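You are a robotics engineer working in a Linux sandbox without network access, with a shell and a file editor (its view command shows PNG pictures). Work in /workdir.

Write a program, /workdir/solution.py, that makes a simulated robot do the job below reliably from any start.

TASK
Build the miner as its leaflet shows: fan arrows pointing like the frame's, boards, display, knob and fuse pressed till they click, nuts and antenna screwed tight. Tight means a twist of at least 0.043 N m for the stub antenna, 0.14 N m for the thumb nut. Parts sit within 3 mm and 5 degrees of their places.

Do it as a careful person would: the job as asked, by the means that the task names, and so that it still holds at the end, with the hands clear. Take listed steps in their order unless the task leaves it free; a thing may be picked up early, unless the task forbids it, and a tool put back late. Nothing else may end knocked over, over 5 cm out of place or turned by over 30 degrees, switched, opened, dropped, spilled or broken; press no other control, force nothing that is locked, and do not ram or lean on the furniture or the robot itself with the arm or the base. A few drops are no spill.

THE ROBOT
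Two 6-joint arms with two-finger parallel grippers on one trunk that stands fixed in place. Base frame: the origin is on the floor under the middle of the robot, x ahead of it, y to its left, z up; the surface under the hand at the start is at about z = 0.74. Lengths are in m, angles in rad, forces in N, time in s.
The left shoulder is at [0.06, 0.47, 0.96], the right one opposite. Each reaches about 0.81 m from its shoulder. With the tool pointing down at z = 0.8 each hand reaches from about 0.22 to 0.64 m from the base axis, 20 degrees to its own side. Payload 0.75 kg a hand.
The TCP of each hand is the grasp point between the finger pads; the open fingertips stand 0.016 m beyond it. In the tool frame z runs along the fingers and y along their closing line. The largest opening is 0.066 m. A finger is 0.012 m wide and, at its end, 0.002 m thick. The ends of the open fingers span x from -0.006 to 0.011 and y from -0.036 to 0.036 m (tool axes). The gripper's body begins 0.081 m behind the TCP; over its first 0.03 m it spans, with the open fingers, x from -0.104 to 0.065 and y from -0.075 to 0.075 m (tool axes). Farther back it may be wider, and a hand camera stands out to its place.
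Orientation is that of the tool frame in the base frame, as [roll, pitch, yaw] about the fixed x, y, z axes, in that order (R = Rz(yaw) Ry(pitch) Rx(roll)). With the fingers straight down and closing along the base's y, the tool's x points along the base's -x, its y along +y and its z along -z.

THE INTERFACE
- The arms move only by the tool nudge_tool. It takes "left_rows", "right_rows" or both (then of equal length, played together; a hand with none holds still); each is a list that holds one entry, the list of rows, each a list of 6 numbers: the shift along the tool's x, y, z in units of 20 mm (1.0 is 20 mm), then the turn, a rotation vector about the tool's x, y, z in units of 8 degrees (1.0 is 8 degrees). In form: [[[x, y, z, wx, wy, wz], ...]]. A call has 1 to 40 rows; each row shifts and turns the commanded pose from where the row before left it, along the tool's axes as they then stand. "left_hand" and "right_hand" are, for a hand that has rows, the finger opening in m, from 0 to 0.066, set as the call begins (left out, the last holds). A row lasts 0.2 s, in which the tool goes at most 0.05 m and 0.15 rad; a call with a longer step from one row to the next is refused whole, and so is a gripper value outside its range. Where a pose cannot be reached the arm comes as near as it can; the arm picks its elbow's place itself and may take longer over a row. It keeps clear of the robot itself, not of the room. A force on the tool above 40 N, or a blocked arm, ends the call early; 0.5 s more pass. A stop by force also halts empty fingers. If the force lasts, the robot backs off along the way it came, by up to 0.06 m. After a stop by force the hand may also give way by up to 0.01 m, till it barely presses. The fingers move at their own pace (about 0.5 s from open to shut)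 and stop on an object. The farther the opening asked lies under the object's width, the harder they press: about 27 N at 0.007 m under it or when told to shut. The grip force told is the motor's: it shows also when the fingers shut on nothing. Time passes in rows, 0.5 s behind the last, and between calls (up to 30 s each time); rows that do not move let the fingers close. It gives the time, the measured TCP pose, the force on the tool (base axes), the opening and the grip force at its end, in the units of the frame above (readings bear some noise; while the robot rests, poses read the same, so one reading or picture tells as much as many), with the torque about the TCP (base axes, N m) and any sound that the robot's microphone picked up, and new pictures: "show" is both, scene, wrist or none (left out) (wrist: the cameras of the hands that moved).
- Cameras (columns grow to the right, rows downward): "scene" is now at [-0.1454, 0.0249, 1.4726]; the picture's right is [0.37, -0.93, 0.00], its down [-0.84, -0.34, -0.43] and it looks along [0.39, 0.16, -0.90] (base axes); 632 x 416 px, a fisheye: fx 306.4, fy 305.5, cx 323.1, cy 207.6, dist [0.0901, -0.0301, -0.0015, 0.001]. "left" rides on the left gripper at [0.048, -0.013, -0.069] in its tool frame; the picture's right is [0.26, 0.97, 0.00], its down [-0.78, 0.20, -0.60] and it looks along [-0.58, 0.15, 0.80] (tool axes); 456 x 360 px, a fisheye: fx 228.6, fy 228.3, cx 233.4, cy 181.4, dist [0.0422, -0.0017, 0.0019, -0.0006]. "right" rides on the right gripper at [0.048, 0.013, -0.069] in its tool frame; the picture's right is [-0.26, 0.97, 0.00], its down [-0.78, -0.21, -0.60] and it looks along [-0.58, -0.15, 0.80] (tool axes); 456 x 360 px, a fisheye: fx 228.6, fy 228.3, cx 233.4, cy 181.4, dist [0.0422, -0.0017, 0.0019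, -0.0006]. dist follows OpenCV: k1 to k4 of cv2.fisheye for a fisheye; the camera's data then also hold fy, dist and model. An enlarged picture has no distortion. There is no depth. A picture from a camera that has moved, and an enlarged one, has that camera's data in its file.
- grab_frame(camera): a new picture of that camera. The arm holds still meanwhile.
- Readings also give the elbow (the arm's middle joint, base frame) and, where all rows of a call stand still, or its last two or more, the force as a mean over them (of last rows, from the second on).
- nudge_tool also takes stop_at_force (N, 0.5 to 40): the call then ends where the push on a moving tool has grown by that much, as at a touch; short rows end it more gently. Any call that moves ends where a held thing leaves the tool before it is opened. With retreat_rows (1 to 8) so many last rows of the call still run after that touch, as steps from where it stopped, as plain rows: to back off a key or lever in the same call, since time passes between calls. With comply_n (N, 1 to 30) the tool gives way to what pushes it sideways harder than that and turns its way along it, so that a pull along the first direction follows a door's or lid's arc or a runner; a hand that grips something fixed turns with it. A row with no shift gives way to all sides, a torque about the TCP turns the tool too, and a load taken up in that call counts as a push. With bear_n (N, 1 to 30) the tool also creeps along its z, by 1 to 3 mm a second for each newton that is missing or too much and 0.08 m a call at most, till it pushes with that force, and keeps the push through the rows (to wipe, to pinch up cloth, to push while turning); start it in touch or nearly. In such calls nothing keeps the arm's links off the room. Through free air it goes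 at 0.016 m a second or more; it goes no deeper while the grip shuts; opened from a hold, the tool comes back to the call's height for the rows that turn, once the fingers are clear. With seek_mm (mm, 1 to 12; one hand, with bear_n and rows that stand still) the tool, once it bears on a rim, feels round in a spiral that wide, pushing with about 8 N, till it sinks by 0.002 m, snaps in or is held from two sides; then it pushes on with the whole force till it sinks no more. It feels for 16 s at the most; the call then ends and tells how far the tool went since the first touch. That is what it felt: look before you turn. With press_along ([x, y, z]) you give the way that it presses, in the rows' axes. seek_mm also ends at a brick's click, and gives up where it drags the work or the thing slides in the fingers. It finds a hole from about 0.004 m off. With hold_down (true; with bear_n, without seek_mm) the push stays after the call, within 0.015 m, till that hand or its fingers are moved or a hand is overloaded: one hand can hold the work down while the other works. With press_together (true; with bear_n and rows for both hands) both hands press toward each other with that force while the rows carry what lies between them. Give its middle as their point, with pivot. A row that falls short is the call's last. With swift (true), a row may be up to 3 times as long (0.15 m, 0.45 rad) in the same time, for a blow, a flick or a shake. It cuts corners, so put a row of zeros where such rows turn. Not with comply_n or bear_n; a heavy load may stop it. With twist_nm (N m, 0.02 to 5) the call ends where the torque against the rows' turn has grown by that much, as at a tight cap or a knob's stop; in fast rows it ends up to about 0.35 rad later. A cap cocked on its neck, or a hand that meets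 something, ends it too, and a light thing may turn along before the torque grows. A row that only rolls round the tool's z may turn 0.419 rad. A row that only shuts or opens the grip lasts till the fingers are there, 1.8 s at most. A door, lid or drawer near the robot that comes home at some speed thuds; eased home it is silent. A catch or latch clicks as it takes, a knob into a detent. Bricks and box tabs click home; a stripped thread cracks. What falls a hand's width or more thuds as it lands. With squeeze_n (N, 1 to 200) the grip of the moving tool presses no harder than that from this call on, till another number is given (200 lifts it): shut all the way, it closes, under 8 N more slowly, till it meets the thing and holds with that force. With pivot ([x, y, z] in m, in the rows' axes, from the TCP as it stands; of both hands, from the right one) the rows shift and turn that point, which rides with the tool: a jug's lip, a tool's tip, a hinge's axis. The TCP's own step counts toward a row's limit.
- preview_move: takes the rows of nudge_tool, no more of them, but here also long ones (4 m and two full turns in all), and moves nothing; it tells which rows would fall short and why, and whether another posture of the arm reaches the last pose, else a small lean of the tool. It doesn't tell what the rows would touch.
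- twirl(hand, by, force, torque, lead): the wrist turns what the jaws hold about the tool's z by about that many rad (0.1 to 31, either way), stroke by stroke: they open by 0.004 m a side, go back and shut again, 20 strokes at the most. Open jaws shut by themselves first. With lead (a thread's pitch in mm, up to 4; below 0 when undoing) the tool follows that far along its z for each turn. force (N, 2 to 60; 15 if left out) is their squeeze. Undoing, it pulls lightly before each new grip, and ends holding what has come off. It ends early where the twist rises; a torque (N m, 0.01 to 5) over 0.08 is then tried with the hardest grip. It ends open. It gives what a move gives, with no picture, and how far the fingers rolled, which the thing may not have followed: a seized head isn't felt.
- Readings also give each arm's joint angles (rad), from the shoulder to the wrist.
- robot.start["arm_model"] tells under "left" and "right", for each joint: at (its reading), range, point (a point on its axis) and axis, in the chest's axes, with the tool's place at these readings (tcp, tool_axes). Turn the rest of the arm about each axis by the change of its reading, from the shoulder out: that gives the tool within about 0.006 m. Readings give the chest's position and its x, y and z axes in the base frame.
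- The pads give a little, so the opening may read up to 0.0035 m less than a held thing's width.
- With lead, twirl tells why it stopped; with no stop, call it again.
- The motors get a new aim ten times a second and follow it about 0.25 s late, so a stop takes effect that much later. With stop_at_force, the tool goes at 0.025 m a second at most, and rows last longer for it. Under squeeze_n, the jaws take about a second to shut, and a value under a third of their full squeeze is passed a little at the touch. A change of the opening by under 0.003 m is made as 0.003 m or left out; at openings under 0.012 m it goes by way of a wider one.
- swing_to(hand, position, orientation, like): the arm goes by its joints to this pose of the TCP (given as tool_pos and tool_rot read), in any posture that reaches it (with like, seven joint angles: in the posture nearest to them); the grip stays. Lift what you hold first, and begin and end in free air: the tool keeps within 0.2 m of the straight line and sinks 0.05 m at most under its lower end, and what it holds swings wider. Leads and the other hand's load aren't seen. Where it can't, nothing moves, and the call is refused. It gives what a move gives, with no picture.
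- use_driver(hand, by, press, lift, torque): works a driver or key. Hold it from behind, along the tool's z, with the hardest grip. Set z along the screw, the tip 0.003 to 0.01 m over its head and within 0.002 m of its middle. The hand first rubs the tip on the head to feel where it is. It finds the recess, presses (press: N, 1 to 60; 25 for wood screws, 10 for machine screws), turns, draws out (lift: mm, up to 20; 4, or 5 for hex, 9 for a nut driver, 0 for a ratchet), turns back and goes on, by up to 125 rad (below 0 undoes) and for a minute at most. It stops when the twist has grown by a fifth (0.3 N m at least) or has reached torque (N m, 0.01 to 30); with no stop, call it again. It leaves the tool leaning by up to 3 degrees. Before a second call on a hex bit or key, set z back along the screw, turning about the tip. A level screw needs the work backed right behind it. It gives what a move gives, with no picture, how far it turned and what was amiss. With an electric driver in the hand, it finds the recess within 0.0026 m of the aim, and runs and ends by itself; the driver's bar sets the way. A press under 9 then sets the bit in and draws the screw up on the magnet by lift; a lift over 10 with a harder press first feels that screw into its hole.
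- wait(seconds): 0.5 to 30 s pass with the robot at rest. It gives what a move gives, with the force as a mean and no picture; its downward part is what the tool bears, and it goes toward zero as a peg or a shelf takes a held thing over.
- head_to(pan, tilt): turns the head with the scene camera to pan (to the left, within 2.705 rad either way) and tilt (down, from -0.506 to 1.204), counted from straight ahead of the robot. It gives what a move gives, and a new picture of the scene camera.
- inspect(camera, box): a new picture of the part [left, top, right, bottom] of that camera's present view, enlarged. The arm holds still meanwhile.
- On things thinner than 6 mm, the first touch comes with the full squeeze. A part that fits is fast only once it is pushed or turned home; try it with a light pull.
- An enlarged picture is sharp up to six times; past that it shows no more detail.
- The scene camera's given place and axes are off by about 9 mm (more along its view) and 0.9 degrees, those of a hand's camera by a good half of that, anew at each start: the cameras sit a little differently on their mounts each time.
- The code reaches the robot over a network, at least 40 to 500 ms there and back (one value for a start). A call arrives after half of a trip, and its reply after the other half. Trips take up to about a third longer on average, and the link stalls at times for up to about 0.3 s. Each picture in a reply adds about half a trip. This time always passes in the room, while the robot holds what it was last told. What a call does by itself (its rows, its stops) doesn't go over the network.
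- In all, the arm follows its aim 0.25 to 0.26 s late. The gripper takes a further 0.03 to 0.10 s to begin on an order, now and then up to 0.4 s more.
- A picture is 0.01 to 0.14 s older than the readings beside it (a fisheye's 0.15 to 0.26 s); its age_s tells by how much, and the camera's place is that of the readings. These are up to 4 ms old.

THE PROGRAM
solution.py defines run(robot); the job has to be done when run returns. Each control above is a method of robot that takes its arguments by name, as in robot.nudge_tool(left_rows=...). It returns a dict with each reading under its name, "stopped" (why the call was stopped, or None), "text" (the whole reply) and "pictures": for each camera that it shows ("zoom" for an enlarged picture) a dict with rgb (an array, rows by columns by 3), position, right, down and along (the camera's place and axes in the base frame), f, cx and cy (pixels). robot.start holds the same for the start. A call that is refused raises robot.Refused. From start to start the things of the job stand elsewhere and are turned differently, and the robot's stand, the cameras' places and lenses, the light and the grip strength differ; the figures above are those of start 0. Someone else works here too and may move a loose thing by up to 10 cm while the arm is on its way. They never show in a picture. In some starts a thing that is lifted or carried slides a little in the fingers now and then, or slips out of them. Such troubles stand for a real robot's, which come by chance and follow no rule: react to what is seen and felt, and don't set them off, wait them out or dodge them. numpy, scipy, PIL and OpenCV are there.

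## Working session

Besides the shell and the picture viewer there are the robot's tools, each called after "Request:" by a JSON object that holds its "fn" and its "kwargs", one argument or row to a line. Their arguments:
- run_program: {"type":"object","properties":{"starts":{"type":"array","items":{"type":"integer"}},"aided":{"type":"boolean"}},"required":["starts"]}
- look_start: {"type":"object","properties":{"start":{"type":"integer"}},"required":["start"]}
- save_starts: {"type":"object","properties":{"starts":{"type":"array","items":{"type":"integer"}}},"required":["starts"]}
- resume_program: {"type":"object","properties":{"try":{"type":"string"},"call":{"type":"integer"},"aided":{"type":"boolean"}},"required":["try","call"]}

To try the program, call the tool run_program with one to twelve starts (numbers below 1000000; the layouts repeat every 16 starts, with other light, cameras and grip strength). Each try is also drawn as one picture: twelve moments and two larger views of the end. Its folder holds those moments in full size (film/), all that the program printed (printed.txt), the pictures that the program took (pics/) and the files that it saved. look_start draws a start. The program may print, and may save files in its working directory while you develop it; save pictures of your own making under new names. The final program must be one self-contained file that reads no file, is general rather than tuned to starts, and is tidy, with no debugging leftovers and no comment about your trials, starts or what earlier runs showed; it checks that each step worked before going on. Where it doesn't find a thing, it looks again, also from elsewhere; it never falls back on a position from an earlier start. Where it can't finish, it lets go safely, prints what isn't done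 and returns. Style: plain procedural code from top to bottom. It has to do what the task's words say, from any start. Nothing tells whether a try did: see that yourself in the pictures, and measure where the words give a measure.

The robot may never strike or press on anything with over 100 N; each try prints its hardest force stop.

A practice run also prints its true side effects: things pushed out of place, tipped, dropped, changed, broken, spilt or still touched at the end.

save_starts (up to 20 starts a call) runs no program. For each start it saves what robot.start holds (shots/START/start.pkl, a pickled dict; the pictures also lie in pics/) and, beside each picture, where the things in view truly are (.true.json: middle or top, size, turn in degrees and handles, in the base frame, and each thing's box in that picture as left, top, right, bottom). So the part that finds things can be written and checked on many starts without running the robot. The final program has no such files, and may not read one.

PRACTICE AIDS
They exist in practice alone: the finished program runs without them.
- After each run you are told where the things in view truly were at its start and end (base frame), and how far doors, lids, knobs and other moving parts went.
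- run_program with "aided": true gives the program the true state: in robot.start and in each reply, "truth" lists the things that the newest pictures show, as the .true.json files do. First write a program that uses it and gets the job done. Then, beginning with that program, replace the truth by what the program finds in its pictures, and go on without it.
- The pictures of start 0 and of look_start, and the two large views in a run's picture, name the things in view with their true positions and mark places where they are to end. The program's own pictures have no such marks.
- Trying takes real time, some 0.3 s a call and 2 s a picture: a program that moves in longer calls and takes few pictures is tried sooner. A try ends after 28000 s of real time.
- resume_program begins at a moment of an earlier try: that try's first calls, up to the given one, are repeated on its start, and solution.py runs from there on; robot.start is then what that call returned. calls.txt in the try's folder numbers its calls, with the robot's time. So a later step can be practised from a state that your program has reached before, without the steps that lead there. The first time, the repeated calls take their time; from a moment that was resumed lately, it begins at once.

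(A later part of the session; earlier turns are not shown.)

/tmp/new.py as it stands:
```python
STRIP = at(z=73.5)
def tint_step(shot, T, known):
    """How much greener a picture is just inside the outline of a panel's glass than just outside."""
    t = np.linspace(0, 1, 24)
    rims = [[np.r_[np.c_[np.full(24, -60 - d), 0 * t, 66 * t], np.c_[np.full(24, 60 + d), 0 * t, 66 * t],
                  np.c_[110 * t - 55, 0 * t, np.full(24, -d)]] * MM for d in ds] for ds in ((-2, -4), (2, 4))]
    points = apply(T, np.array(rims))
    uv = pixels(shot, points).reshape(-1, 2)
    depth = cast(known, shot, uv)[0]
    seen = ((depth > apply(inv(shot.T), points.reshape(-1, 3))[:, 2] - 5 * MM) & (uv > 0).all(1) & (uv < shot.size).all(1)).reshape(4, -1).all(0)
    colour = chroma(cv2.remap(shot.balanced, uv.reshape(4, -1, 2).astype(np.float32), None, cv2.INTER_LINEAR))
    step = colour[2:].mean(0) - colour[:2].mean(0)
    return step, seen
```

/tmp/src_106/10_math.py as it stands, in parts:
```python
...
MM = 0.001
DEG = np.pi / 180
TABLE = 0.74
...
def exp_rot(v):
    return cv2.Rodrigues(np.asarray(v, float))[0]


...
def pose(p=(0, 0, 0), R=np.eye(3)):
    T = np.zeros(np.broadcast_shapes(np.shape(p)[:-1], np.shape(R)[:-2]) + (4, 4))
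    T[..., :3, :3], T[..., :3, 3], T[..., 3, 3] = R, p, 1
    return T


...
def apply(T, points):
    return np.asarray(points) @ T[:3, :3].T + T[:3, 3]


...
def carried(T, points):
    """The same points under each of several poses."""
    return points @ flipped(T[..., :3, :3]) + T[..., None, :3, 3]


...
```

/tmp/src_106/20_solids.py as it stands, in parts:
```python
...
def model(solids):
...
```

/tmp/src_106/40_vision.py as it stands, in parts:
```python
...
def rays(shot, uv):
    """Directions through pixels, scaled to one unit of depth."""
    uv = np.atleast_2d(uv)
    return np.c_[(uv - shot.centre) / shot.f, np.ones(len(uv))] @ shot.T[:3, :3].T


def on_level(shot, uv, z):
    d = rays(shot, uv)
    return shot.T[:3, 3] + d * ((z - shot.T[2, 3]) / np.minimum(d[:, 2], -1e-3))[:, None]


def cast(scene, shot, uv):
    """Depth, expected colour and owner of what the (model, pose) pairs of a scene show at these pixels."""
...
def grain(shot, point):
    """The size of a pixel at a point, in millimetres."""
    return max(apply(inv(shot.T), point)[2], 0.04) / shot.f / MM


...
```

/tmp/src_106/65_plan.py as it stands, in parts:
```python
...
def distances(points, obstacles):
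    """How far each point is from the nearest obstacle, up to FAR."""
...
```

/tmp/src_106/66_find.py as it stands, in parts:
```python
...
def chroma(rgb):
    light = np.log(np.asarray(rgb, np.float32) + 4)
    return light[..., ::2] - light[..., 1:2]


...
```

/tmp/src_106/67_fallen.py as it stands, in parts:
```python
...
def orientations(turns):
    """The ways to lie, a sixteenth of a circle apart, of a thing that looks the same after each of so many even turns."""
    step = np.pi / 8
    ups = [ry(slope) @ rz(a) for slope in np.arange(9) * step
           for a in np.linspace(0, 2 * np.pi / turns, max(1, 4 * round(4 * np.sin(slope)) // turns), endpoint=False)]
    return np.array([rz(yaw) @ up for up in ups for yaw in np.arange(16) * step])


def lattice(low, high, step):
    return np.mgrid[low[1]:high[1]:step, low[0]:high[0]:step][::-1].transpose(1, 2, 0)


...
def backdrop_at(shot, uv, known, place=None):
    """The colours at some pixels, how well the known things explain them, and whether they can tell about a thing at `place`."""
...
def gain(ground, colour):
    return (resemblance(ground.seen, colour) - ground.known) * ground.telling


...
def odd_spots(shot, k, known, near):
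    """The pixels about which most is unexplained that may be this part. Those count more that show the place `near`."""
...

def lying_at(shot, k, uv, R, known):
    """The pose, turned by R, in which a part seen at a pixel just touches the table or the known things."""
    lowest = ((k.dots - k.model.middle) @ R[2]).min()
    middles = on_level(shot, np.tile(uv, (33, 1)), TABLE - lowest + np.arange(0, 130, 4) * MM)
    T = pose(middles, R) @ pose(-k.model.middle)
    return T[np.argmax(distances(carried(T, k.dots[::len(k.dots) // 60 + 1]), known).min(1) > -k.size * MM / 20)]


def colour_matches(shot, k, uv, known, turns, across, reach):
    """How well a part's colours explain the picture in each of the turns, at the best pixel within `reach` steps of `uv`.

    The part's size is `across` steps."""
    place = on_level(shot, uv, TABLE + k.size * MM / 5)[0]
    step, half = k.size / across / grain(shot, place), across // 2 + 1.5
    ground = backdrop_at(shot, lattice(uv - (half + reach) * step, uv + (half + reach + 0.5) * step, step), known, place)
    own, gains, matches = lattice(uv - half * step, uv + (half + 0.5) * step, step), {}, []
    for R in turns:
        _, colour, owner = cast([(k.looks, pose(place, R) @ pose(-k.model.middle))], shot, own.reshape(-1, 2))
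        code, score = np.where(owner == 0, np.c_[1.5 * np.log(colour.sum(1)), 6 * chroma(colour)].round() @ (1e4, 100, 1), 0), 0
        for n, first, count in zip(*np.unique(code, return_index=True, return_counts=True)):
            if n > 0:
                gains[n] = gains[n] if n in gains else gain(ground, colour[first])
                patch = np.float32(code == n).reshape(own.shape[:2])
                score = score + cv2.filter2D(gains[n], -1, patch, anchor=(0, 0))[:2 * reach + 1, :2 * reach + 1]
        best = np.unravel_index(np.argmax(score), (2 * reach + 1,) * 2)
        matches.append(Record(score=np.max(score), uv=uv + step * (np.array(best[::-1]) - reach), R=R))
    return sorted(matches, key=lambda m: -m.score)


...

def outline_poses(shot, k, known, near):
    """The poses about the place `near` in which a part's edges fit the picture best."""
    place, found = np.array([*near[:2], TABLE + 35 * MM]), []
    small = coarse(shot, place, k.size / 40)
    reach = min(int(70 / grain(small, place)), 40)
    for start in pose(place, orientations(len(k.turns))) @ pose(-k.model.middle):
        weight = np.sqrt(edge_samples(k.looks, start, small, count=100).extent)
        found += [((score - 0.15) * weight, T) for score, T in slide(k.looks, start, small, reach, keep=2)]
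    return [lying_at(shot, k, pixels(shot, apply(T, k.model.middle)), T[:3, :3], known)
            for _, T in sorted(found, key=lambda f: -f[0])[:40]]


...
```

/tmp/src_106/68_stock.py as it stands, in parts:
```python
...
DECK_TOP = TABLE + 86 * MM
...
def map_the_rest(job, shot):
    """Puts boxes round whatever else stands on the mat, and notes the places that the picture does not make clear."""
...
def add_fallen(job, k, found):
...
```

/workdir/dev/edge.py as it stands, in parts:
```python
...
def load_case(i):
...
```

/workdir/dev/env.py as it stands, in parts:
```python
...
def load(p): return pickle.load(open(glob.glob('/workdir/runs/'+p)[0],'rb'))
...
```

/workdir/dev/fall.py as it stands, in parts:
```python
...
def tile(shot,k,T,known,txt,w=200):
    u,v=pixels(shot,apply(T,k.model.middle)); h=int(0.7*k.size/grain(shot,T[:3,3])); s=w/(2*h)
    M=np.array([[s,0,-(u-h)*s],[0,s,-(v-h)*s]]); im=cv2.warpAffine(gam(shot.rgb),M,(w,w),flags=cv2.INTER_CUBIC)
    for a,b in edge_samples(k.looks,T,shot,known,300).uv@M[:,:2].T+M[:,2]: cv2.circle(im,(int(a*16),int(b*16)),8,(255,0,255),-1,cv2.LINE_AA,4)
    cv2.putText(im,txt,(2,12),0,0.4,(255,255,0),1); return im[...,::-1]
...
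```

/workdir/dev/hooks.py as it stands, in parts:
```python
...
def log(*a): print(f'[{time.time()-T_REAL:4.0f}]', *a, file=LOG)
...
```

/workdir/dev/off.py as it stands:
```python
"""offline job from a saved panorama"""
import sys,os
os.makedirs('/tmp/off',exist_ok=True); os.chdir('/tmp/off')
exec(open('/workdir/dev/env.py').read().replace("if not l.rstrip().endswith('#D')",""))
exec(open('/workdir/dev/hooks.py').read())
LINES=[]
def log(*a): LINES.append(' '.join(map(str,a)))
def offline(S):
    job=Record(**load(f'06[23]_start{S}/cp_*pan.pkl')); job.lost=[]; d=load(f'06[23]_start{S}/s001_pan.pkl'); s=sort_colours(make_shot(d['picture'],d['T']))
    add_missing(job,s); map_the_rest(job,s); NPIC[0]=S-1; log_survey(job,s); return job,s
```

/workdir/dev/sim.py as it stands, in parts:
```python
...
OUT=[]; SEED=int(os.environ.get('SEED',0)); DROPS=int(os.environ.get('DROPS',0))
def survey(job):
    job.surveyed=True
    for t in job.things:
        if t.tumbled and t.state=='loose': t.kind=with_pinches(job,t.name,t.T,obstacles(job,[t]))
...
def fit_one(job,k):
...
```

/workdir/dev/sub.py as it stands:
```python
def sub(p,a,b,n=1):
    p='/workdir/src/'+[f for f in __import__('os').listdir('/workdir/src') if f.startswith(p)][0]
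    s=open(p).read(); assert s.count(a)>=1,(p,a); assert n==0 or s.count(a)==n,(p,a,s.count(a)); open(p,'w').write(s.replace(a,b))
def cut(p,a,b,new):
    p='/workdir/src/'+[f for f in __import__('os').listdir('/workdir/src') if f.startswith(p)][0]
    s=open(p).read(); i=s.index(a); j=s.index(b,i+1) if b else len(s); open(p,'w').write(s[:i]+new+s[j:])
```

View /workdir/dev/m.jpg

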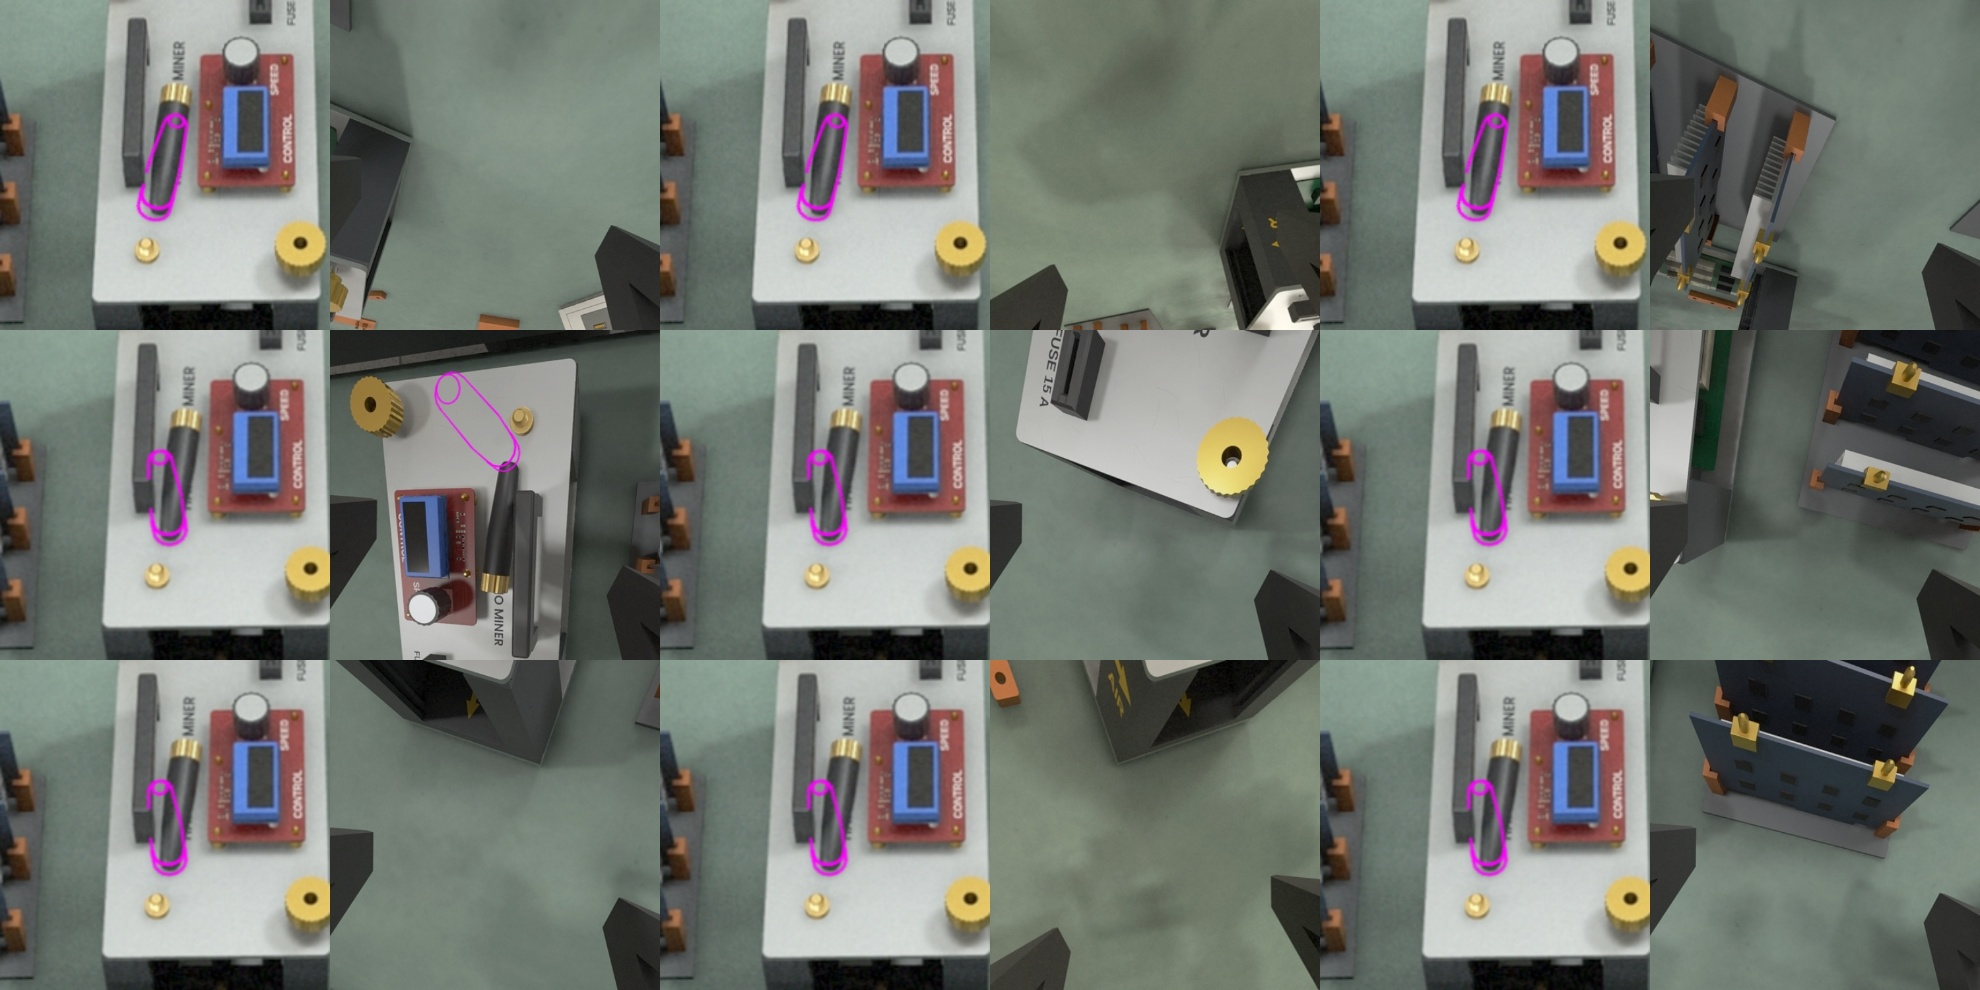

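```bash
cd /workdir && grep -n -A22 "^def cast" src/*.py | cut -d- -f3- | cut -c1-140; grep -n -A8 "^def on_level\|^def grain\|^def rays" src/*.py | cut -c1-150; cat dev/edge.py; cat dev/fallplan.py | head -40; cat /tmp/more_cases.txt; ls dev
```

```text
src/40_vision.py:49:def cast(scene, shot, uv):
    """Depth, expected colour and owner of what the (model, pose) pairs of a scene show at these pixels."""
    depth, owner = np.full(len(uv), np.inf), np.full(len(uv), -1)
    colour = np.tile(np.array(MAT, float), (len(uv), 1))
    world, panes = rays(shot, uv), []
    u, v = uv.T.copy()
    for k, (m, T) in enumerate(scene):
        corners = pixels(shot, apply(T, m.corners))
        low, high = np.minimum.reduceat(corners, m.first), np.maximum.reduceat(corners, m.first)
        near = np.flatnonzero((uv >= low.min(0)).all(1) & (uv <= high.max(0)).all(1))
        if not len(near):
            continue
        inside = ((u[near] >= low[:, :1]) & (u[near] <= high[:, :1]) & (v[near] >= low[:, 1:]) & (v[near] <= high[:, 1:]))
        eye, local = apply(inv(T), shot.T[:3, 3]), world[near] @ T[:3, :3]
        for j in np.flatnonzero(inside.any(1)):
            s, i = m.solids[j], near[inside[j]]
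            slope = s.normals @ local[inside[j]].T
            t = (s.offsets - s.normals @ eye)[:, None] / np.where(np.abs(slope) < 1e-9, 1e-9, slope)
            entry = np.where(slope < 0, t, -np.inf)
            t_in = entry.max(0)
            hit = (t_in < np.where(slope >= 0, t, np.inf).min(0)) & (t_in > 0) & (t_in < depth[i])
            if s.clear:
                panes.append((i[hit], t_in[hit], s.colour))
src/40_vision.py:38:def rays(shot, uv):
src/40_vision.py-39-    """Directions through pixels, scaled to one unit of depth."""
src/40_vision.py-40-    uv = np.atleast_2d(uv)
src/40_vision.py-41-    return np.c_[(uv - shot.centre) / shot.f, np.ones(len(uv))] @ shot.T[:3, :3].T
src/40_vision.py-42-
src/40_vision.py-43-
src/40_vision.py:44:def on_level(shot, uv, z):
src/40_vision.py-45-    d = rays(shot, uv)
src/40_vision.py-46-    return shot.T[:3, 3] + d * ((z - shot.T[2, 3]) / np.minimum(d[:, 2], -1e-3))[:, None]
src/40_vision.py-47-
src/40_vision.py-48-
src/40_vision.py-49-def cast(scene, shot, uv):
src/40_vision.py-50-    """Depth, expected colour and owner of what the (model, pose) pairs of a scene show at these pixels."""
src/40_vision.py-51-    depth, owner = np.full(len(uv), np.inf), np.full(len(uv), -1)
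src/40_vision.py-52-    colour = np.tile(np.array(MAT, float), (len(uv), 1))
--
src/40_vision.py:181:def grain(shot, point):
src/40_vision.py-182-    """The size of a pixel at a point, in millimetres."""
src/40_vision.py-183-    return max(apply(inv(shot.T), point)[2], 0.04) / shot.f / MM
src/40_vision.py-184-
src/40_vision.py-185-
src/40_vision.py-186-def coarse(shot, point, mm):
src/40_vision.py-187-    """The picture, reduced till a pixel at the point is about `mm` wide."""
src/40_vision.py-188-    k = int(np.clip(round(mm / grain(shot, point)), 1, 10))
src/40_vision.py-189-    if k not in shot.smaller:
"""edge.py i..: offline two-view search for a lost flat part"""
exec(open('/workdir/dev/fall.py').read().split("if __name__")[0])
CASES=[('104_start22','p053','fan guard','0201_trouble','f054'),('104_start26','p042','fan guard','0132_trouble','f043')]
CASES+=eval(open('/tmp/more_cases.txt').read()) if glob.glob('/tmp/more_cases.txt') else []
def load_case(i):
    d,p,name,cp,f=CASES[i]; job=J(f'{d}/cp_{cp}.pkl')
    im=cv2.imread(f'/workdir/runs/{d}/{p}.jpg'); c=load(f'{d}/{p}.pkl')
    shot=sort_colours(make_shot(dict(rgb=im[...,::-1].copy(),f=c['f'],cx=c['cx'],cy=c['cy']),c['T']))
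    for a in job.arms: a.q=PARKED.copy(); a.held=None
    shot.hands=hands(job); shot.eye=job.head
    for group in filter(None,[[r]+racked(job,r) for r in racks(job)]+[miner(job)]): check_group(job,shot,group)
    c=load(f'{d}/{f}.pkl'); close=sort_colours(make_shot(c['picture'],c['T']))
    close.hands=[(hand_model(s,round(o)),T) for s,o,T in c['hands']]
    arm=job.arms[int(np.argmin([norm(T[:3,3]-c['T'][:3,3]) for s,o,T in c['hands']]))]; close.eye=arm.eye
    return job,arm,shot,close,KINDS[name],job.last_seen[name]
if __name__=='__main__':
  exec(open('/tmp/new.py').read())
  for i in map(int,sys.argv[1:]):
    job,arm,shot,close,k,near=load_case(i); ims=[]; rivals=[]
    for s in (shot,close):
        known=in_view(job,s); t=time.time()
        found=fallen_poses(s,k,known,near); t=time.time()-t; rivals+=[f.T for f in found if f.mark>0.08]
        print(i,k.name,f'{t:.1f}s',[(round(f.mark,2),round(f.score,2),round(f.extent/MM/k.size,1),round(explained(s,k,f.T,known),2),round(tilt(f.T)/DEG)) for f in found[:4]], (apply(found[0].T,k.model.middle)/MM).round())
        ims+=[tile(s,k,f.T,known,f'{i} m{f.mark:.2f} e{f.score:.2f} t{tilt(f.T)/DEG:.0f}',250) for f in found[:2]]
    checked=sorted([cross_checked(job,arm,k,T,(shot,close)) for T in rivals+[T for T,_ in niches(job,k)]],key=lambda f:-f.mark)
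    print('  checked',[(round(f.mark,2),bool(f.niche),round(tilt(f.T)/DEG),(apply(f.T,k.model.middle)/MM).round()) for f in checked[:4]])
    ims+=[tile(s,k,checked[0].T,in_view(job,s),f'best {checked[0].mark:.2f}',250) for s in (shot,close)]
    pickle.dump(checked[0].T,open(f'/tmp/edge_{i}.pkl','wb'))
    cv2.imwrite(f'/tmp/edge_{i:02d}.jpg',np.hstack(ims))
"""fallplan.py i j ...: offline plans for the parts that really fell"""
import sys
ARGS=sys.argv[1:]; sys.argv=sys.argv[:1]
exec(open('/workdir/dev/sim.py').read())
src=open('/workdir/dev/fall.py').read(); exec(src[src.index('import re'):src.index("if __name__")])
def find_arrow(job,fan): pass
for i in map(int,ARGS):
    job,shot,k,near=case(i); OUT.clear(); LINES.clear()
    try: T=pickle.load(open(f'/tmp/off/fallen{i}.pkl','rb'))
    except OSError: T=fallen_poses(shot,k,in_view(job,shot),near)[0].T; pickle.dump(T,open(f'/tmp/off/fallen{i}.pkl','wb'))
    niche=next(((p,r) for p,r in niches(job,k) if apart(k,T,p)<5*MM),None)
    add_fallen(job,k,Record(T=T,niche=niche,mark=0)); map_the_rest(job,shot); t=job.things[-1]
    job.things=[x for x in job.things if x is t or x.name!=k.name or x.state=='fitted' or x.rack]
    t0=time.time(); survey(job); t1=time.time()-t0
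    if fitted(job,k.base):
        for _ in range(4):
            if t.state!='fitted' and not any('FAIL' in o for o in OUT): fit_one(job,k)
    print(i,k.name,(apply(T,k.model.middle)/MM).round(),'up',T[2,:3].round(2),bool(niche),[l[l.index('{'):] for l in LINES if 'pinches' in l and '{' in l][:1],f'{t1:.0f}+{time.time()-t0-t1:.0f}s',' '.join(OUT),flush=True)
[('106_start17','p062','side panel','0264_trouble','f064'),('106_start18','p065','side panel','0303_trouble','f066'),
 ('106_start20','p059','side panel','0251_trouble','f060'),('106_start23','p065','side panel','0278_trouble','f066'),
 ('106_start25','p057','side panel','0213_trouble','f058'),('106_start26','p057','side panel','0228_trouble','f059'),
 ('106_start27','p062','side panel','0283_trouble','f063'),('106_start31','p063','side panel','0300_trouble','f064'),
 ('106_start17','p067','side panel','0283_trouble','f068'),('106_start26','p062','side panel','0247_trouble','f067')]
Tdc.pkl
Tsmall.pkl
all.sh
all2.sh
an1.py
an2.py
an3.py
base0.py
cal011.pkl
cal1.py
cal2.py
calset.py
count
crop.py
det.py
draw.py
edge.py
env.py
errmodel.py
ev.sh
fall.py
fall.sh
fallen.py
fallplan.py
fing1.py
fing2.py
fing3.py
fit_board.py
fit_frame.py
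gauge008.pkl
hooks.py
lg.sh
lib.py
lint.py
m.jpg
m1.jpg
m2.jpg
mem.py
mont.py
off.py
par_antenna.pkl
par_board.pkl
par_ctrl.pkl
par_deck.pkl
par_display.pkl
par_fingers.pkl
par_frame.pkl
par_frame2.pkl
par_fuse.pkl
par_guard.pkl
par_holder.pkl
par_knob.pkl
par_nut.pkl
par_panel.pkl
par_rack1.pkl
par_rack2.pkl
pmodels.py
prof.py
r1.py
reach1.py
rect.py
reloc.py
sag.py
sfm.py
sfm008.pkl
sfm009.log
sfm009.pkl
sh.py
sim.py
sub.py
survey.py
t_cal.py
t_drop.py
t_fan.py
t_inj.py
t_inj2.py
t_inj3.py
t_inj4.py
t_inj5.py
t_ins.py
t_jam.py
t_jam2.py
t_jam3.py
t_jam4.py
t_jam5.py
t_jam6.py
t_jam7.py
t_jam8.py
t_l0.py
t_map.py
t_pan.py
t_res.py
t_steer.py
t_tq.py
t_views.py
top0.png
top1.png
top10.png
top11.png
top12.png
top13.png
top14.png
top15.png
top2.png
top3.png
top4.png
top5.png
top6.png
top7.png
top8.png
top9.png
tops0.jpg
tops1.jpg
tops2.jpg
tops3.jpg
truth.pkl
```

```bash
cd /workdir && python3 - <<'E'
exec(open('dev/sub.py').read())
cut('67','def lying_at(','def outline_poses(','''def floor_at(shot, k, uv, known):
    """The height of what a part seen at a pixel lies on: the table, or the known things that fill most of the view there."""
    around = uv + lattice((-2, -2), (3, 3), 1).reshape(-1, 2) * k.size / 8 / shot.grain
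    heights = shot.T[2, 3] + np.minimum(cast(known, shot, around)[0], 2) * rays(shot, around)[:, 2]
    return np.clip(np.quantile(heights, 0.25), TABLE, DECK_TOP)


def lying_at(shot, k, uv, R, known, floor=TABLE):
    """The pose, turned by R, in which a part seen at a pixel just touches the floor or the known things."""
    lowest = ((k.dots - k.model.middle) @ R[2]).min()
    middles = on_level(shot, np.tile(uv, (33, 1)), floor - lowest + np.arange(0, 130, 4) * MM)
    T = pose(middles, R) @ pose(-k.model.middle)
    return T[np.argmax(distances(carried(T, k.dots[::len(k.dots) // 60 + 1]), known).min(1) > -k.size * MM / 20)]


def colour_matches(shot, k, uv, floor, known, turns, across, reach):
    """How well a part's colours explain the picture in each of the turns, at the best pixel within `reach` steps of `uv`.

    The part's size is `across` steps."""
    place = on_level(shot, uv, floor + k.size * MM / 5)[0]
    step, half = k.size / across / grain(shot, place), across // 2 + 1.5
    ground = backdrop_at(shot, lattice(uv - (half + reach) * step, uv + (half + reach + 0.5) * step, step), known, place)
    own, gains, matches = lattice(uv - half * step, uv + (half + 0.5) * step, step), {}, []
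    for R in turns:
        _, colour, owner = cast([(k.looks, pose(place, R) @ pose(-k.model.middle))], shot, own.reshape(-1, 2))
        code, score = np.where(owner == 0, np.c_[1.5 * np.log(colour.sum(1)), 6 * chroma(colour)].round() @ (1e4, 100, 1), 0), 0
        for n, first, count in zip(*np.unique(code, return_index=True, return_counts=True)):
            if n > 0:
                gains[n] = gains[n] if n in gains else gain(ground, colour[first])
                patch = np.float32(code == n).reshape(own.shape[:2])
                score = score + cv2.filter2D(gains[n], -1, patch, anchor=(0, 0))[:2 * reach + 1, :2 * reach + 1]
        best = np.unravel_index(np.argmax(score), (2 * reach + 1,) * 2)
        matches.append(Record(score=np.max(score), uv=uv + step * (np.array(best[::-1]) - reach), R=R, floor=floor))
    return sorted(matches, key=lambda m: -m.score)


def rough_poses(shot, k, known, near):
    """The poses in which a part's colours explain the picture best."""
    matches = [m for uv in odd_spots(shot, k, known, near)
               for m in colour_matches(shot, k, uv, floor_at(shot, k, uv, known), known, orientations(len(k.turns)), 28, 10)]
    matches, ways = sorted(matches, key=lambda m: -m.score)[:30], np.r_[np.zeros((1, 3)), np.eye(3), -np.eye(3)]
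    for angle, count in ((11, 30), (8, 24), (5, 18)):
        finer = [colour_matches(shot, k, m.uv, m.floor, known, [exp_rot(way * angle * DEG) @ m.R for way in ways], 44, 3)[0]
                 for m in matches[:count]]
        matches[:count] = sorted(finer, key=lambda m: -m.score)
    return [lying_at(shot, k, m.uv, m.R, known, m.floor) for m in matches]


''')
E
sed -i 's/count in zip(\*np.unique(code, return_index=True, return_counts=True))/XX/; s/for n, first, XX/for n, first in zip(*np.unique(code, return_index=True))/' src/67_fallen.py; grep -n "np.unique(code" src/67_fallen.py
grep -n "grain=" src/*.py | cut -c1-200; cat dev/env.py | head -20; ls runs/107_start24 | grep "^p\|^f1\|trouble" | tr '\n' ' '; cat dev/fall.py | cut -c1-200
```

```text
93:        for n, first in zip(*np.unique(code, return_index=True)):
import sys,glob,pickle,time,numpy as np,cv2
exec(''.join(l for f in sorted(glob.glob('/workdir/src/*.py')) for l in open(f) if not l.rstrip().endswith('#D')))
np.set_printoptions(precision=2, suppress=True, linewidth=200)
def mmdeg(s): return np.r_[s[:3] / MM, s[3:] / DEG].round(2)
def load(p): return pickle.load(open(glob.glob('/workdir/runs/'+p)[0],'rb'))
def old_panorama(L, F=1500.):
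    d=glob.glob(f'/workdir/runs/00[67]_start{L}')[0]; ps=[pickle.load(open(d+f'/t{i}.pkl','rb'))['pictures']['zoom'] for i in range(8)]
    lo=np.min([(-p['cx']*F/p['f'],-p['cy']*F/p['f']) for p in ps],0); hi=np.max([((631-p['cx'])*F/p['f'],(631-p['cy'])*F/p['f']) for p in ps],0)
    size=(hi-lo).astype(int); out=np.zeros((size[1],size[0],3),np.uint8)
    for p in ps:
        s=F/p['f']; M=np.array([[s,0,-p['cx']*s-lo[0]],[0,s,-p['cy']*s-lo[1]]])
        cv2.warpAffine(p['rgb'],M,tuple(map(int,size)),out,cv2.INTER_LINEAR,cv2.BORDER_TRANSPARENT)
    return make_shot(dict(rgb=out,f=F,cx=-lo[0],cy=-lo[1]),camera_pose(ps[0])),ps
def J(p):
    job=Record(**load(p))
    for t in job.things:
        if t.name in KINDS: t.kind=KINDS[t.name]; t.model=t.kind.model
    for a in job.arms: a.tries=getattr(a,'tries',0)
    job.wedged=getattr(job,"wedged",None); return job
cp_0133_trouble.pkl cp_0162_trouble.pkl cp_0262_trouble.pkl cp_0317_trouble.pkl cp_0344_trouble.pkl cp_0441_trouble.pkl cp_0526_trouble.pkl cp_0568_trouble.pkl cp_0608_trouble.pkl cp_0648_trouble.pkl f105.pkl f106.pkl f107.pkl f108.pkl f109.pkl f110.pkl f121.pkl f122.pkl f123.pkl f124.pkl f125.pkl f126.pkl f137.pkl f138.pkl f139.pkl f140.pkl f141.pkl f142.pkl f153.pkl f154.pkl f155.pkl f156.pkl f157.pkl f158.pkl p001.jpg p001.pkl p026.jpg p026.pkl p042.jpg p042.pkl p046.jpg p046.pkl p061.jpg p061.pkl p069.jpg p069.pkl p072.jpg p072.pkl p075.jpg p075.pkl p090.jpg p090.pkl p095.jpg p095.pkl p104.jpg p104.pkl p111.jpg p111.pkl p112.jpg p112.pkl p113.jpg p113.pkl p114.jpg p114.pkl p115.jpg p115.pkl p116.jpg p116.pkl p117.jpg p117.pkl p118.jpg p118.pkl p119.jpg p119.pkl p120.jpg p120.pkl p127.jpg p127.pkl p128.jpg p128.pkl p129.jpg p129.pkl p130.jpg p130.pkl p131.jpg p131.pkl p132.jpg p132.pkl p133.jpg p133.pkl p134.jpg p134.pkl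 p135.jpg p135.pkl p136.jpg p136.pkl p143.jpg p143.pkl p144.jpg p144.pkl p145.jpg p145.pkl p146.jpg p146.pkl p147.jpg p147.pkl p148.jpg p148.pkl p149.jpg p149.pkl p150.jpg p150.pkl p151.jpg p151.pkl p152.jpg p152.pkl pics printed.txt """fall.py i j ...: offline search for the lost part in the saved panoramas"""
exec(open('/workdir/dev/env.py').read())
import re
cases=pickle.load(open('/tmp/cases.pkl','rb'))
def gam(im, g=0.65): return (255 * (im / 255.) ** g).astype(np.uint8)
def case(i):
    d,p,name,cp,txt=cases[i]; job=J(f'{d}/cp_{cp}.pkl')
    im=cv2.imread(f'/workdir/runs/{d}/{p}.jpg'); c=load(f'{d}/{p}.pkl')
    shot=sort_colours(make_shot(dict(rgb=im[...,::-1].copy(),f=c['f'],cx=c['cx'],cy=c['cy']),c['T']))
    for a in job.arms: a.q=PARKED.copy(); a.held=None
    shot.hands=hands(job); shot.eye=job.head; job.last_seen={}
    near=np.array([float(x) for x in re.findall(r'-?\d+\.\d*',txt.replace("('left', array([0.27, 0.55, 1.1 ]), 66.1",''))[:3]]) if 'INJECT' in txt or 'left' in txt else None
    if i==25: near=np.array([0.47,-0.09,0.79])
    for group in filter(None,[[r]+racked(job,r) for r in racks(job)]+[miner(job)]): check_group(job,shot,group)
    return job,shot,KINDS[name],near
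def tile(shot,k,T,known,txt,w=200):
    u,v=pixels(shot,apply(T,k.model.middle)); h=int(0.7*k.size/grain(shot,T[:3,3])); s=w/(2*h)
    M=np.array([[s,0,-(u-h)*s],[0,s,-(v-h)*s]]); im=cv2.warpAffine(gam(shot.rgb),M,(w,w),flags=cv2.INTER_CUBIC)
    for a,b in edge_samples(k.looks,T,shot,known,300).uv@M[:,:2].T+M[:,2]: cv2.circle(im,(int(a*16),int(b*16)),8,(255,0,255),-1,cv2.LINE_AA,4)
    cv2.putText(im,txt,(2,12),0,0.4,(255,255,0),1); return im[...,::-1]
if __name__=='__main__':
  for i in map(int,sys.argv[1:]):
    job,shot,k,near=case(i); known=in_view(job,shot); t=time.time()
    found=fallen_poses(shot,k,known,near); t=time.time()-t
    best=[]
    for f in found:
        if all(norm(apply(f.T,k.model.outline)-apply(b.T@k.turns[:,None][0,0],k.model.outline)).max()>4*MM for b in best): best.append(f)
    print(i,k.name,f'{t:.1f}s',[(round(f.mark,2),round(f.score,2),round(tilt(f.T)/DEG)) for f in best[:3]], (apply(best[0].T,k.model.middle)/MM).round() if best else None)
    ims=[tile(shot,k,f.T,known,f'{i} m{f.mark:.2f} e{f.score:.2f} t{tilt(f.T)/DEG:.0f}') for f in best[:2]]
    cv2.imwrite(f'/tmp/fall_{i:02d}.jpg',np.hstack((ims+[np.zeros((200,200,3),np.uint8)]*2)[:2]))
```

```bash
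cd /workdir && grep -n "\.grain =" src/*.py | cut -c1-220; ls runs/107_start29 | grep "^p.*jpg\|^f[0-9]\|trouble" | tr '\n' ' '; python3 - <<'E'
c=eval(open('/tmp/more_cases.txt').read())
c+=[('107_start24','p104','antenna','0526_trouble','f105'),('107_start24','p152','antenna','0648_trouble','f153')]
open('/tmp/more_cases.txt','w').write(repr(c)); print(len(c)+2)
E
echo > /tmp/new.py; OMP_NUM_THREADS=1 python3 dev/edge.py 12 & OMP_NUM_THREADS=1 python3 dev/edge.py 13; wait; python3 -c "
import cv2,numpy as np
cv2.imwrite('/workdir/dev/m.jpg',np.vstack([cv2.imread(f'/tmp/edge_{i}.jpg') for i in (12,13)]))"
```

```text
src/66_find.py:46:    shot.grain = grain(shot, on_level(shot, shot.size / 2, TABLE)[0])
cp_0131_trouble.pkl cp_0158_trouble.pkl cp_0290_trouble.pkl cp_0391_trouble.pkl cp_0408_trouble.pkl cp_0450_trouble.pkl cp_0463_trouble.pkl f043.pkl f047.pkl f067.pkl f083.pkl f084.pkl f085.pkl f087.pkl f088.pkl f089.pkl f090.pkl f091.pkl f092.pkl f104.pkl f106.pkl p001.jpg p026.jpg p042.jpg p046.jpg p060.jpg p066.jpg p082.jpg p086.jpg p093.jpg p094.jpg p095.jpg p096.jpg p097.jpg p098.jpg p099.jpg p100.jpg p101.jpg p102.jpg p103.jpg p105.jpg 14
13 antenna 7.7s [(np.float64(0.22), np.float64(0.91), np.float64(2.7), np.float64(0.03), 94), (np.float64(0.21), np.float64(0.91), np.float64(2.7), np.float64(0.03), 92), (np.float64(0.19), np.float64(0.86), np.float64(2.4), np.float64(0.03), 101)] [281.  37. 833.]
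12 antenna 7.3s [(np.float64(0.23), np.float64(0.92), np.float64(2.7), np.float64(0.04), 94), (np.float64(0.22), np.float64(0.91), np.float64(2.7), np.float64(0.03), 93), (np.float64(0.19), np.float64(0.86), np.float64(2.1), np.float64(0.04), 102), (np.float64(0.14), np.float64(0.72), np.float64(2.7), np.float64(0.03), 103)] [281.  37. 832.]
12 antenna 6.0s [(np.float64(0.06), np.float64(0.35), np.float64(2.7), np.float64(0.06), 75), (np.float64(0.06), np.float64(0.37), np.float64(2.6), np.float64(0.05), 79), (np.float64(0.05), np.float64(0.32), np.float64(2.4), np.float64(0.07), 62), (np.float64(0.05), np.float64(0.33), np.float64(2.7), np.float64(0.05), 77)] [280. 167. 765.]
  checked [(np.float64(0.0), False, 94, array([281.,  37., 832.])), (np.float64(0.0), False, 93, array([278.,  37., 836.])), (np.float64(0.0), False, 96, array([285.,  38., 826.])), (np.float64(0.0), False, 92, array([276.,  37., 839.]))]Traceback (most recent call last):
  File "/workdir/dev/edge.py", line 23, in <module>
    print(i,k.name,f'{t:.1f}s',[(round(f.mark,2),round(f.score,2),round(f.extent/MM/k.size,1),round(explained(s,k,f.T,known),2),round(tilt(f.T)/DEG)) for f in found[:4]], (apply(found[0].T,k.model.middle)/MM).round())
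                                                                                                                                                                                  ~~~~~^^^
IndexError: list index out of range
[ WARN:0@0.013] global loadsave.cpp:275 findDecoder imread_('/tmp/edge_13.jpg'): can't open/read file: check file path/integrity
Traceback (most recent call last):
  File "<string>", line 3, in <module>
    cv2.imwrite('/workdir/dev/m.jpg',np.vstack([cv2.imread(f'/tmp/edge_{i}.jpg') for i in (12,13)]))
                                     ~~~~~~~~~^^^^^^^^^^^^^^^^^^^^^^^^^^^^^^^^^^^^^^^^^^^^^^^^^^^^^
ValueError: all the input arrays must have same number of dimensions, but the array at index 0 has 3 dimension(s) and the array at index 1 has 2 dimension(s)
```

View /workdir/dev/m.jpg

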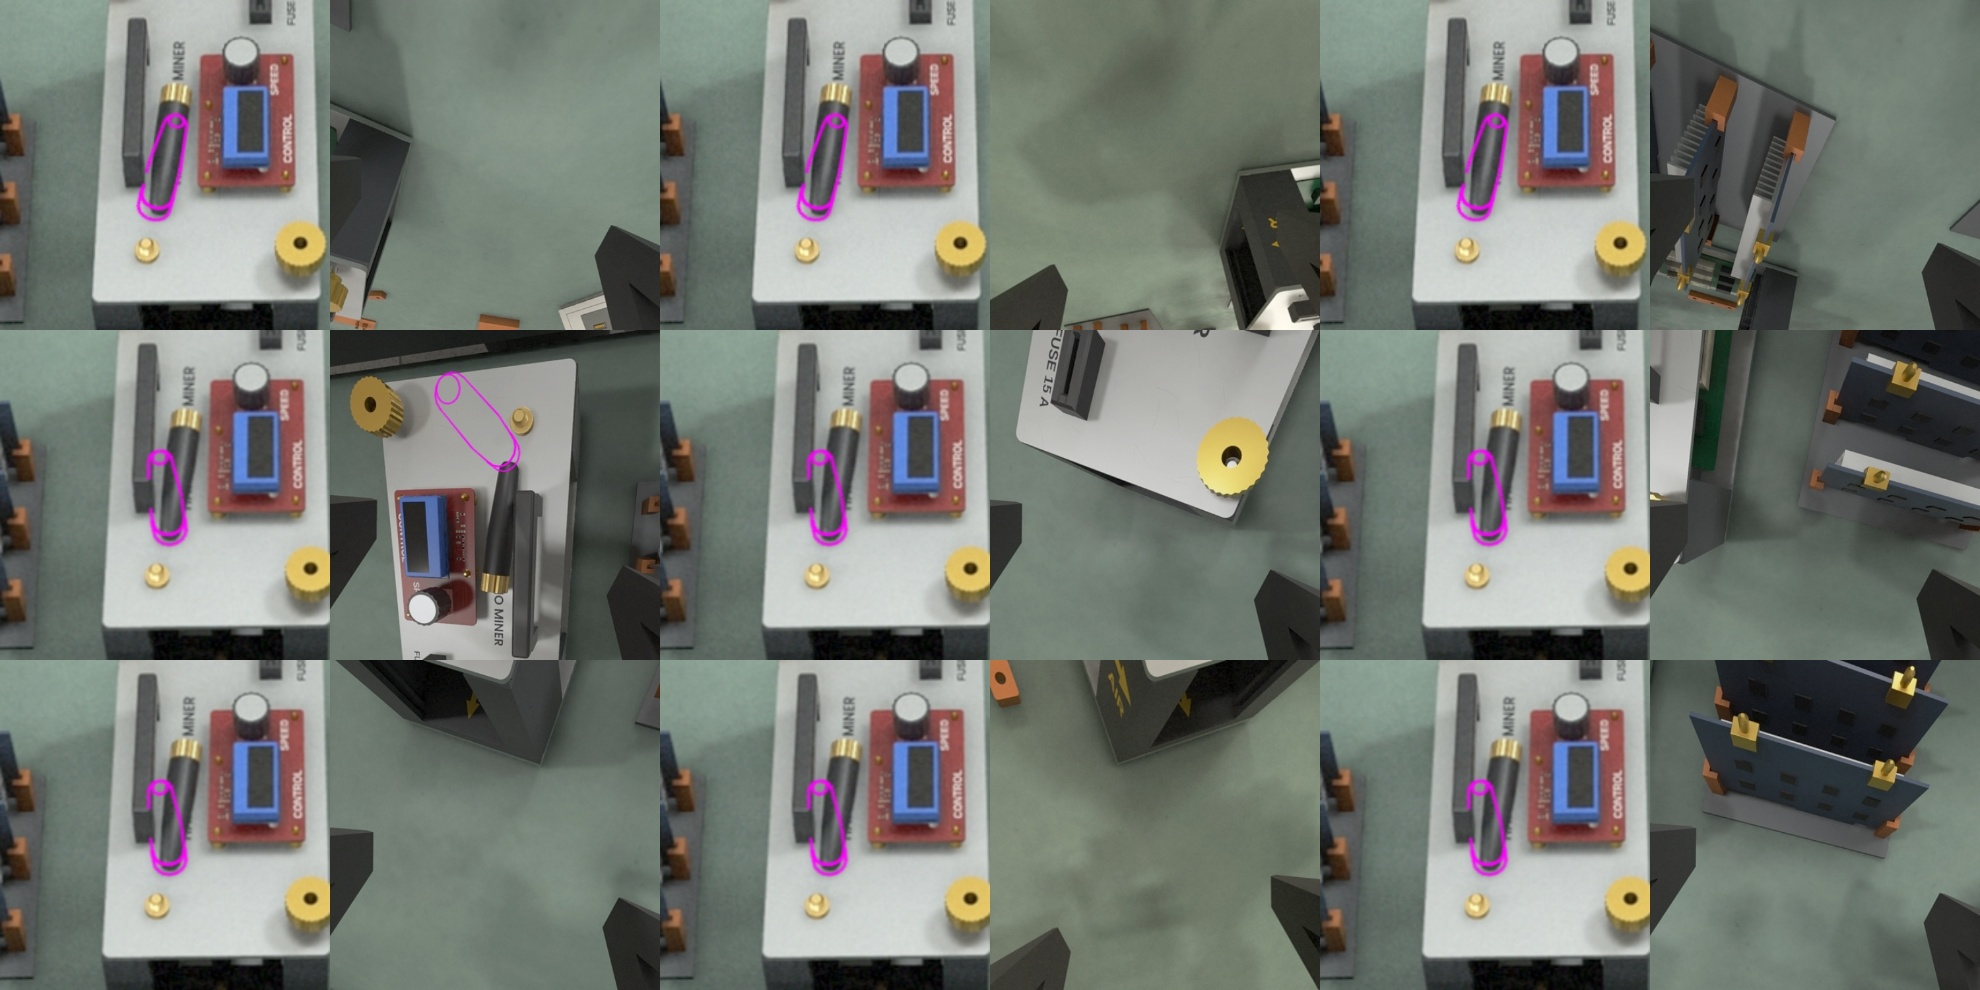

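```bash
cd /workdir && sed -i 's/, (apply(found\[0\].T,k.model.middle)\/MM).round())/, found and (apply(found[0].T,k.model.middle)\/MM).round())/' dev/edge.py && OMP_NUM_THREADS=1 python3 dev/edge.py 13 2>&1 | sed 's/np.float64//g'; cat > /tmp/p3.py <<'E'
import sys
ARGS=sys.argv[1:]; sys.argv=sys.argv[:1]
exec(open('/workdir/dev/sim.py').read())
src=open('/workdir/dev/fall.py').read(); exec(src[src.index('import re'):src.index("if __name__")])
src=open('/workdir/dev/edge.py').read(); exec(src[src.index('CASES='):src.index("\nif __name__")])
for i in map(int,ARGS):
    job,arm,shot,close,k,near=load_case(i); T=pickle.load(open(f'/tmp/edge_{i}.pkl','rb')); OUT.clear(); LINES.clear()
    add_fallen(job,k,Record(T=T,niche=None,mark=0)); map_the_rest(job,shot); t=job.things[-1]; job.lost=[]
    t0=time.time(); survey(job)
    for _ in range(4):
        if t.state!='fitted' and not any('FAIL' in o for o in OUT): fit_one(job,k)
    print(i,k.name,(apply(T,k.model.middle)/MM).round(),'up',T[2,:3].round(2),[l[l.index('{'):] for l in LINES if 'pinches' in l and '{' in l][:1],f'{time.time()-t0:.0f}s',' '.join(OUT),flush=True)
E
OMP_NUM_THREADS=1 python3 /tmp/p3.py 13 2>&1 | tail -5; cp /tmp/edge_13.jpg dev/m.jpg
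```

```text
13 antenna 7.7s [((0.22), (0.91), (2.7), (0.03), 94), ((0.21), (0.91), (2.7), (0.03), 92), ((0.19), (0.86), (2.4), (0.03), 101)] [281.  37. 833.]
13 antenna 0.0s [] []
  checked [((0.37), False, 94, array([281.,  37., 833.])), ((0.37), False, 94, array([281.,  37., 833.])), ((0.36), False, 94, array([281.,  37., 833.])), ((0.0), False, 9, array([251.,  36., 868.]))]
13 antenna [281.  37. 833.] up [-0.99  0.1  -0.07] ['{np.float64(12.6): 42})'] 191s FAIL[antenna @[308.  34.] l:255 room10.6 deck lean20 seat0, r:190 room10.6 deck lean58 seat0]
```

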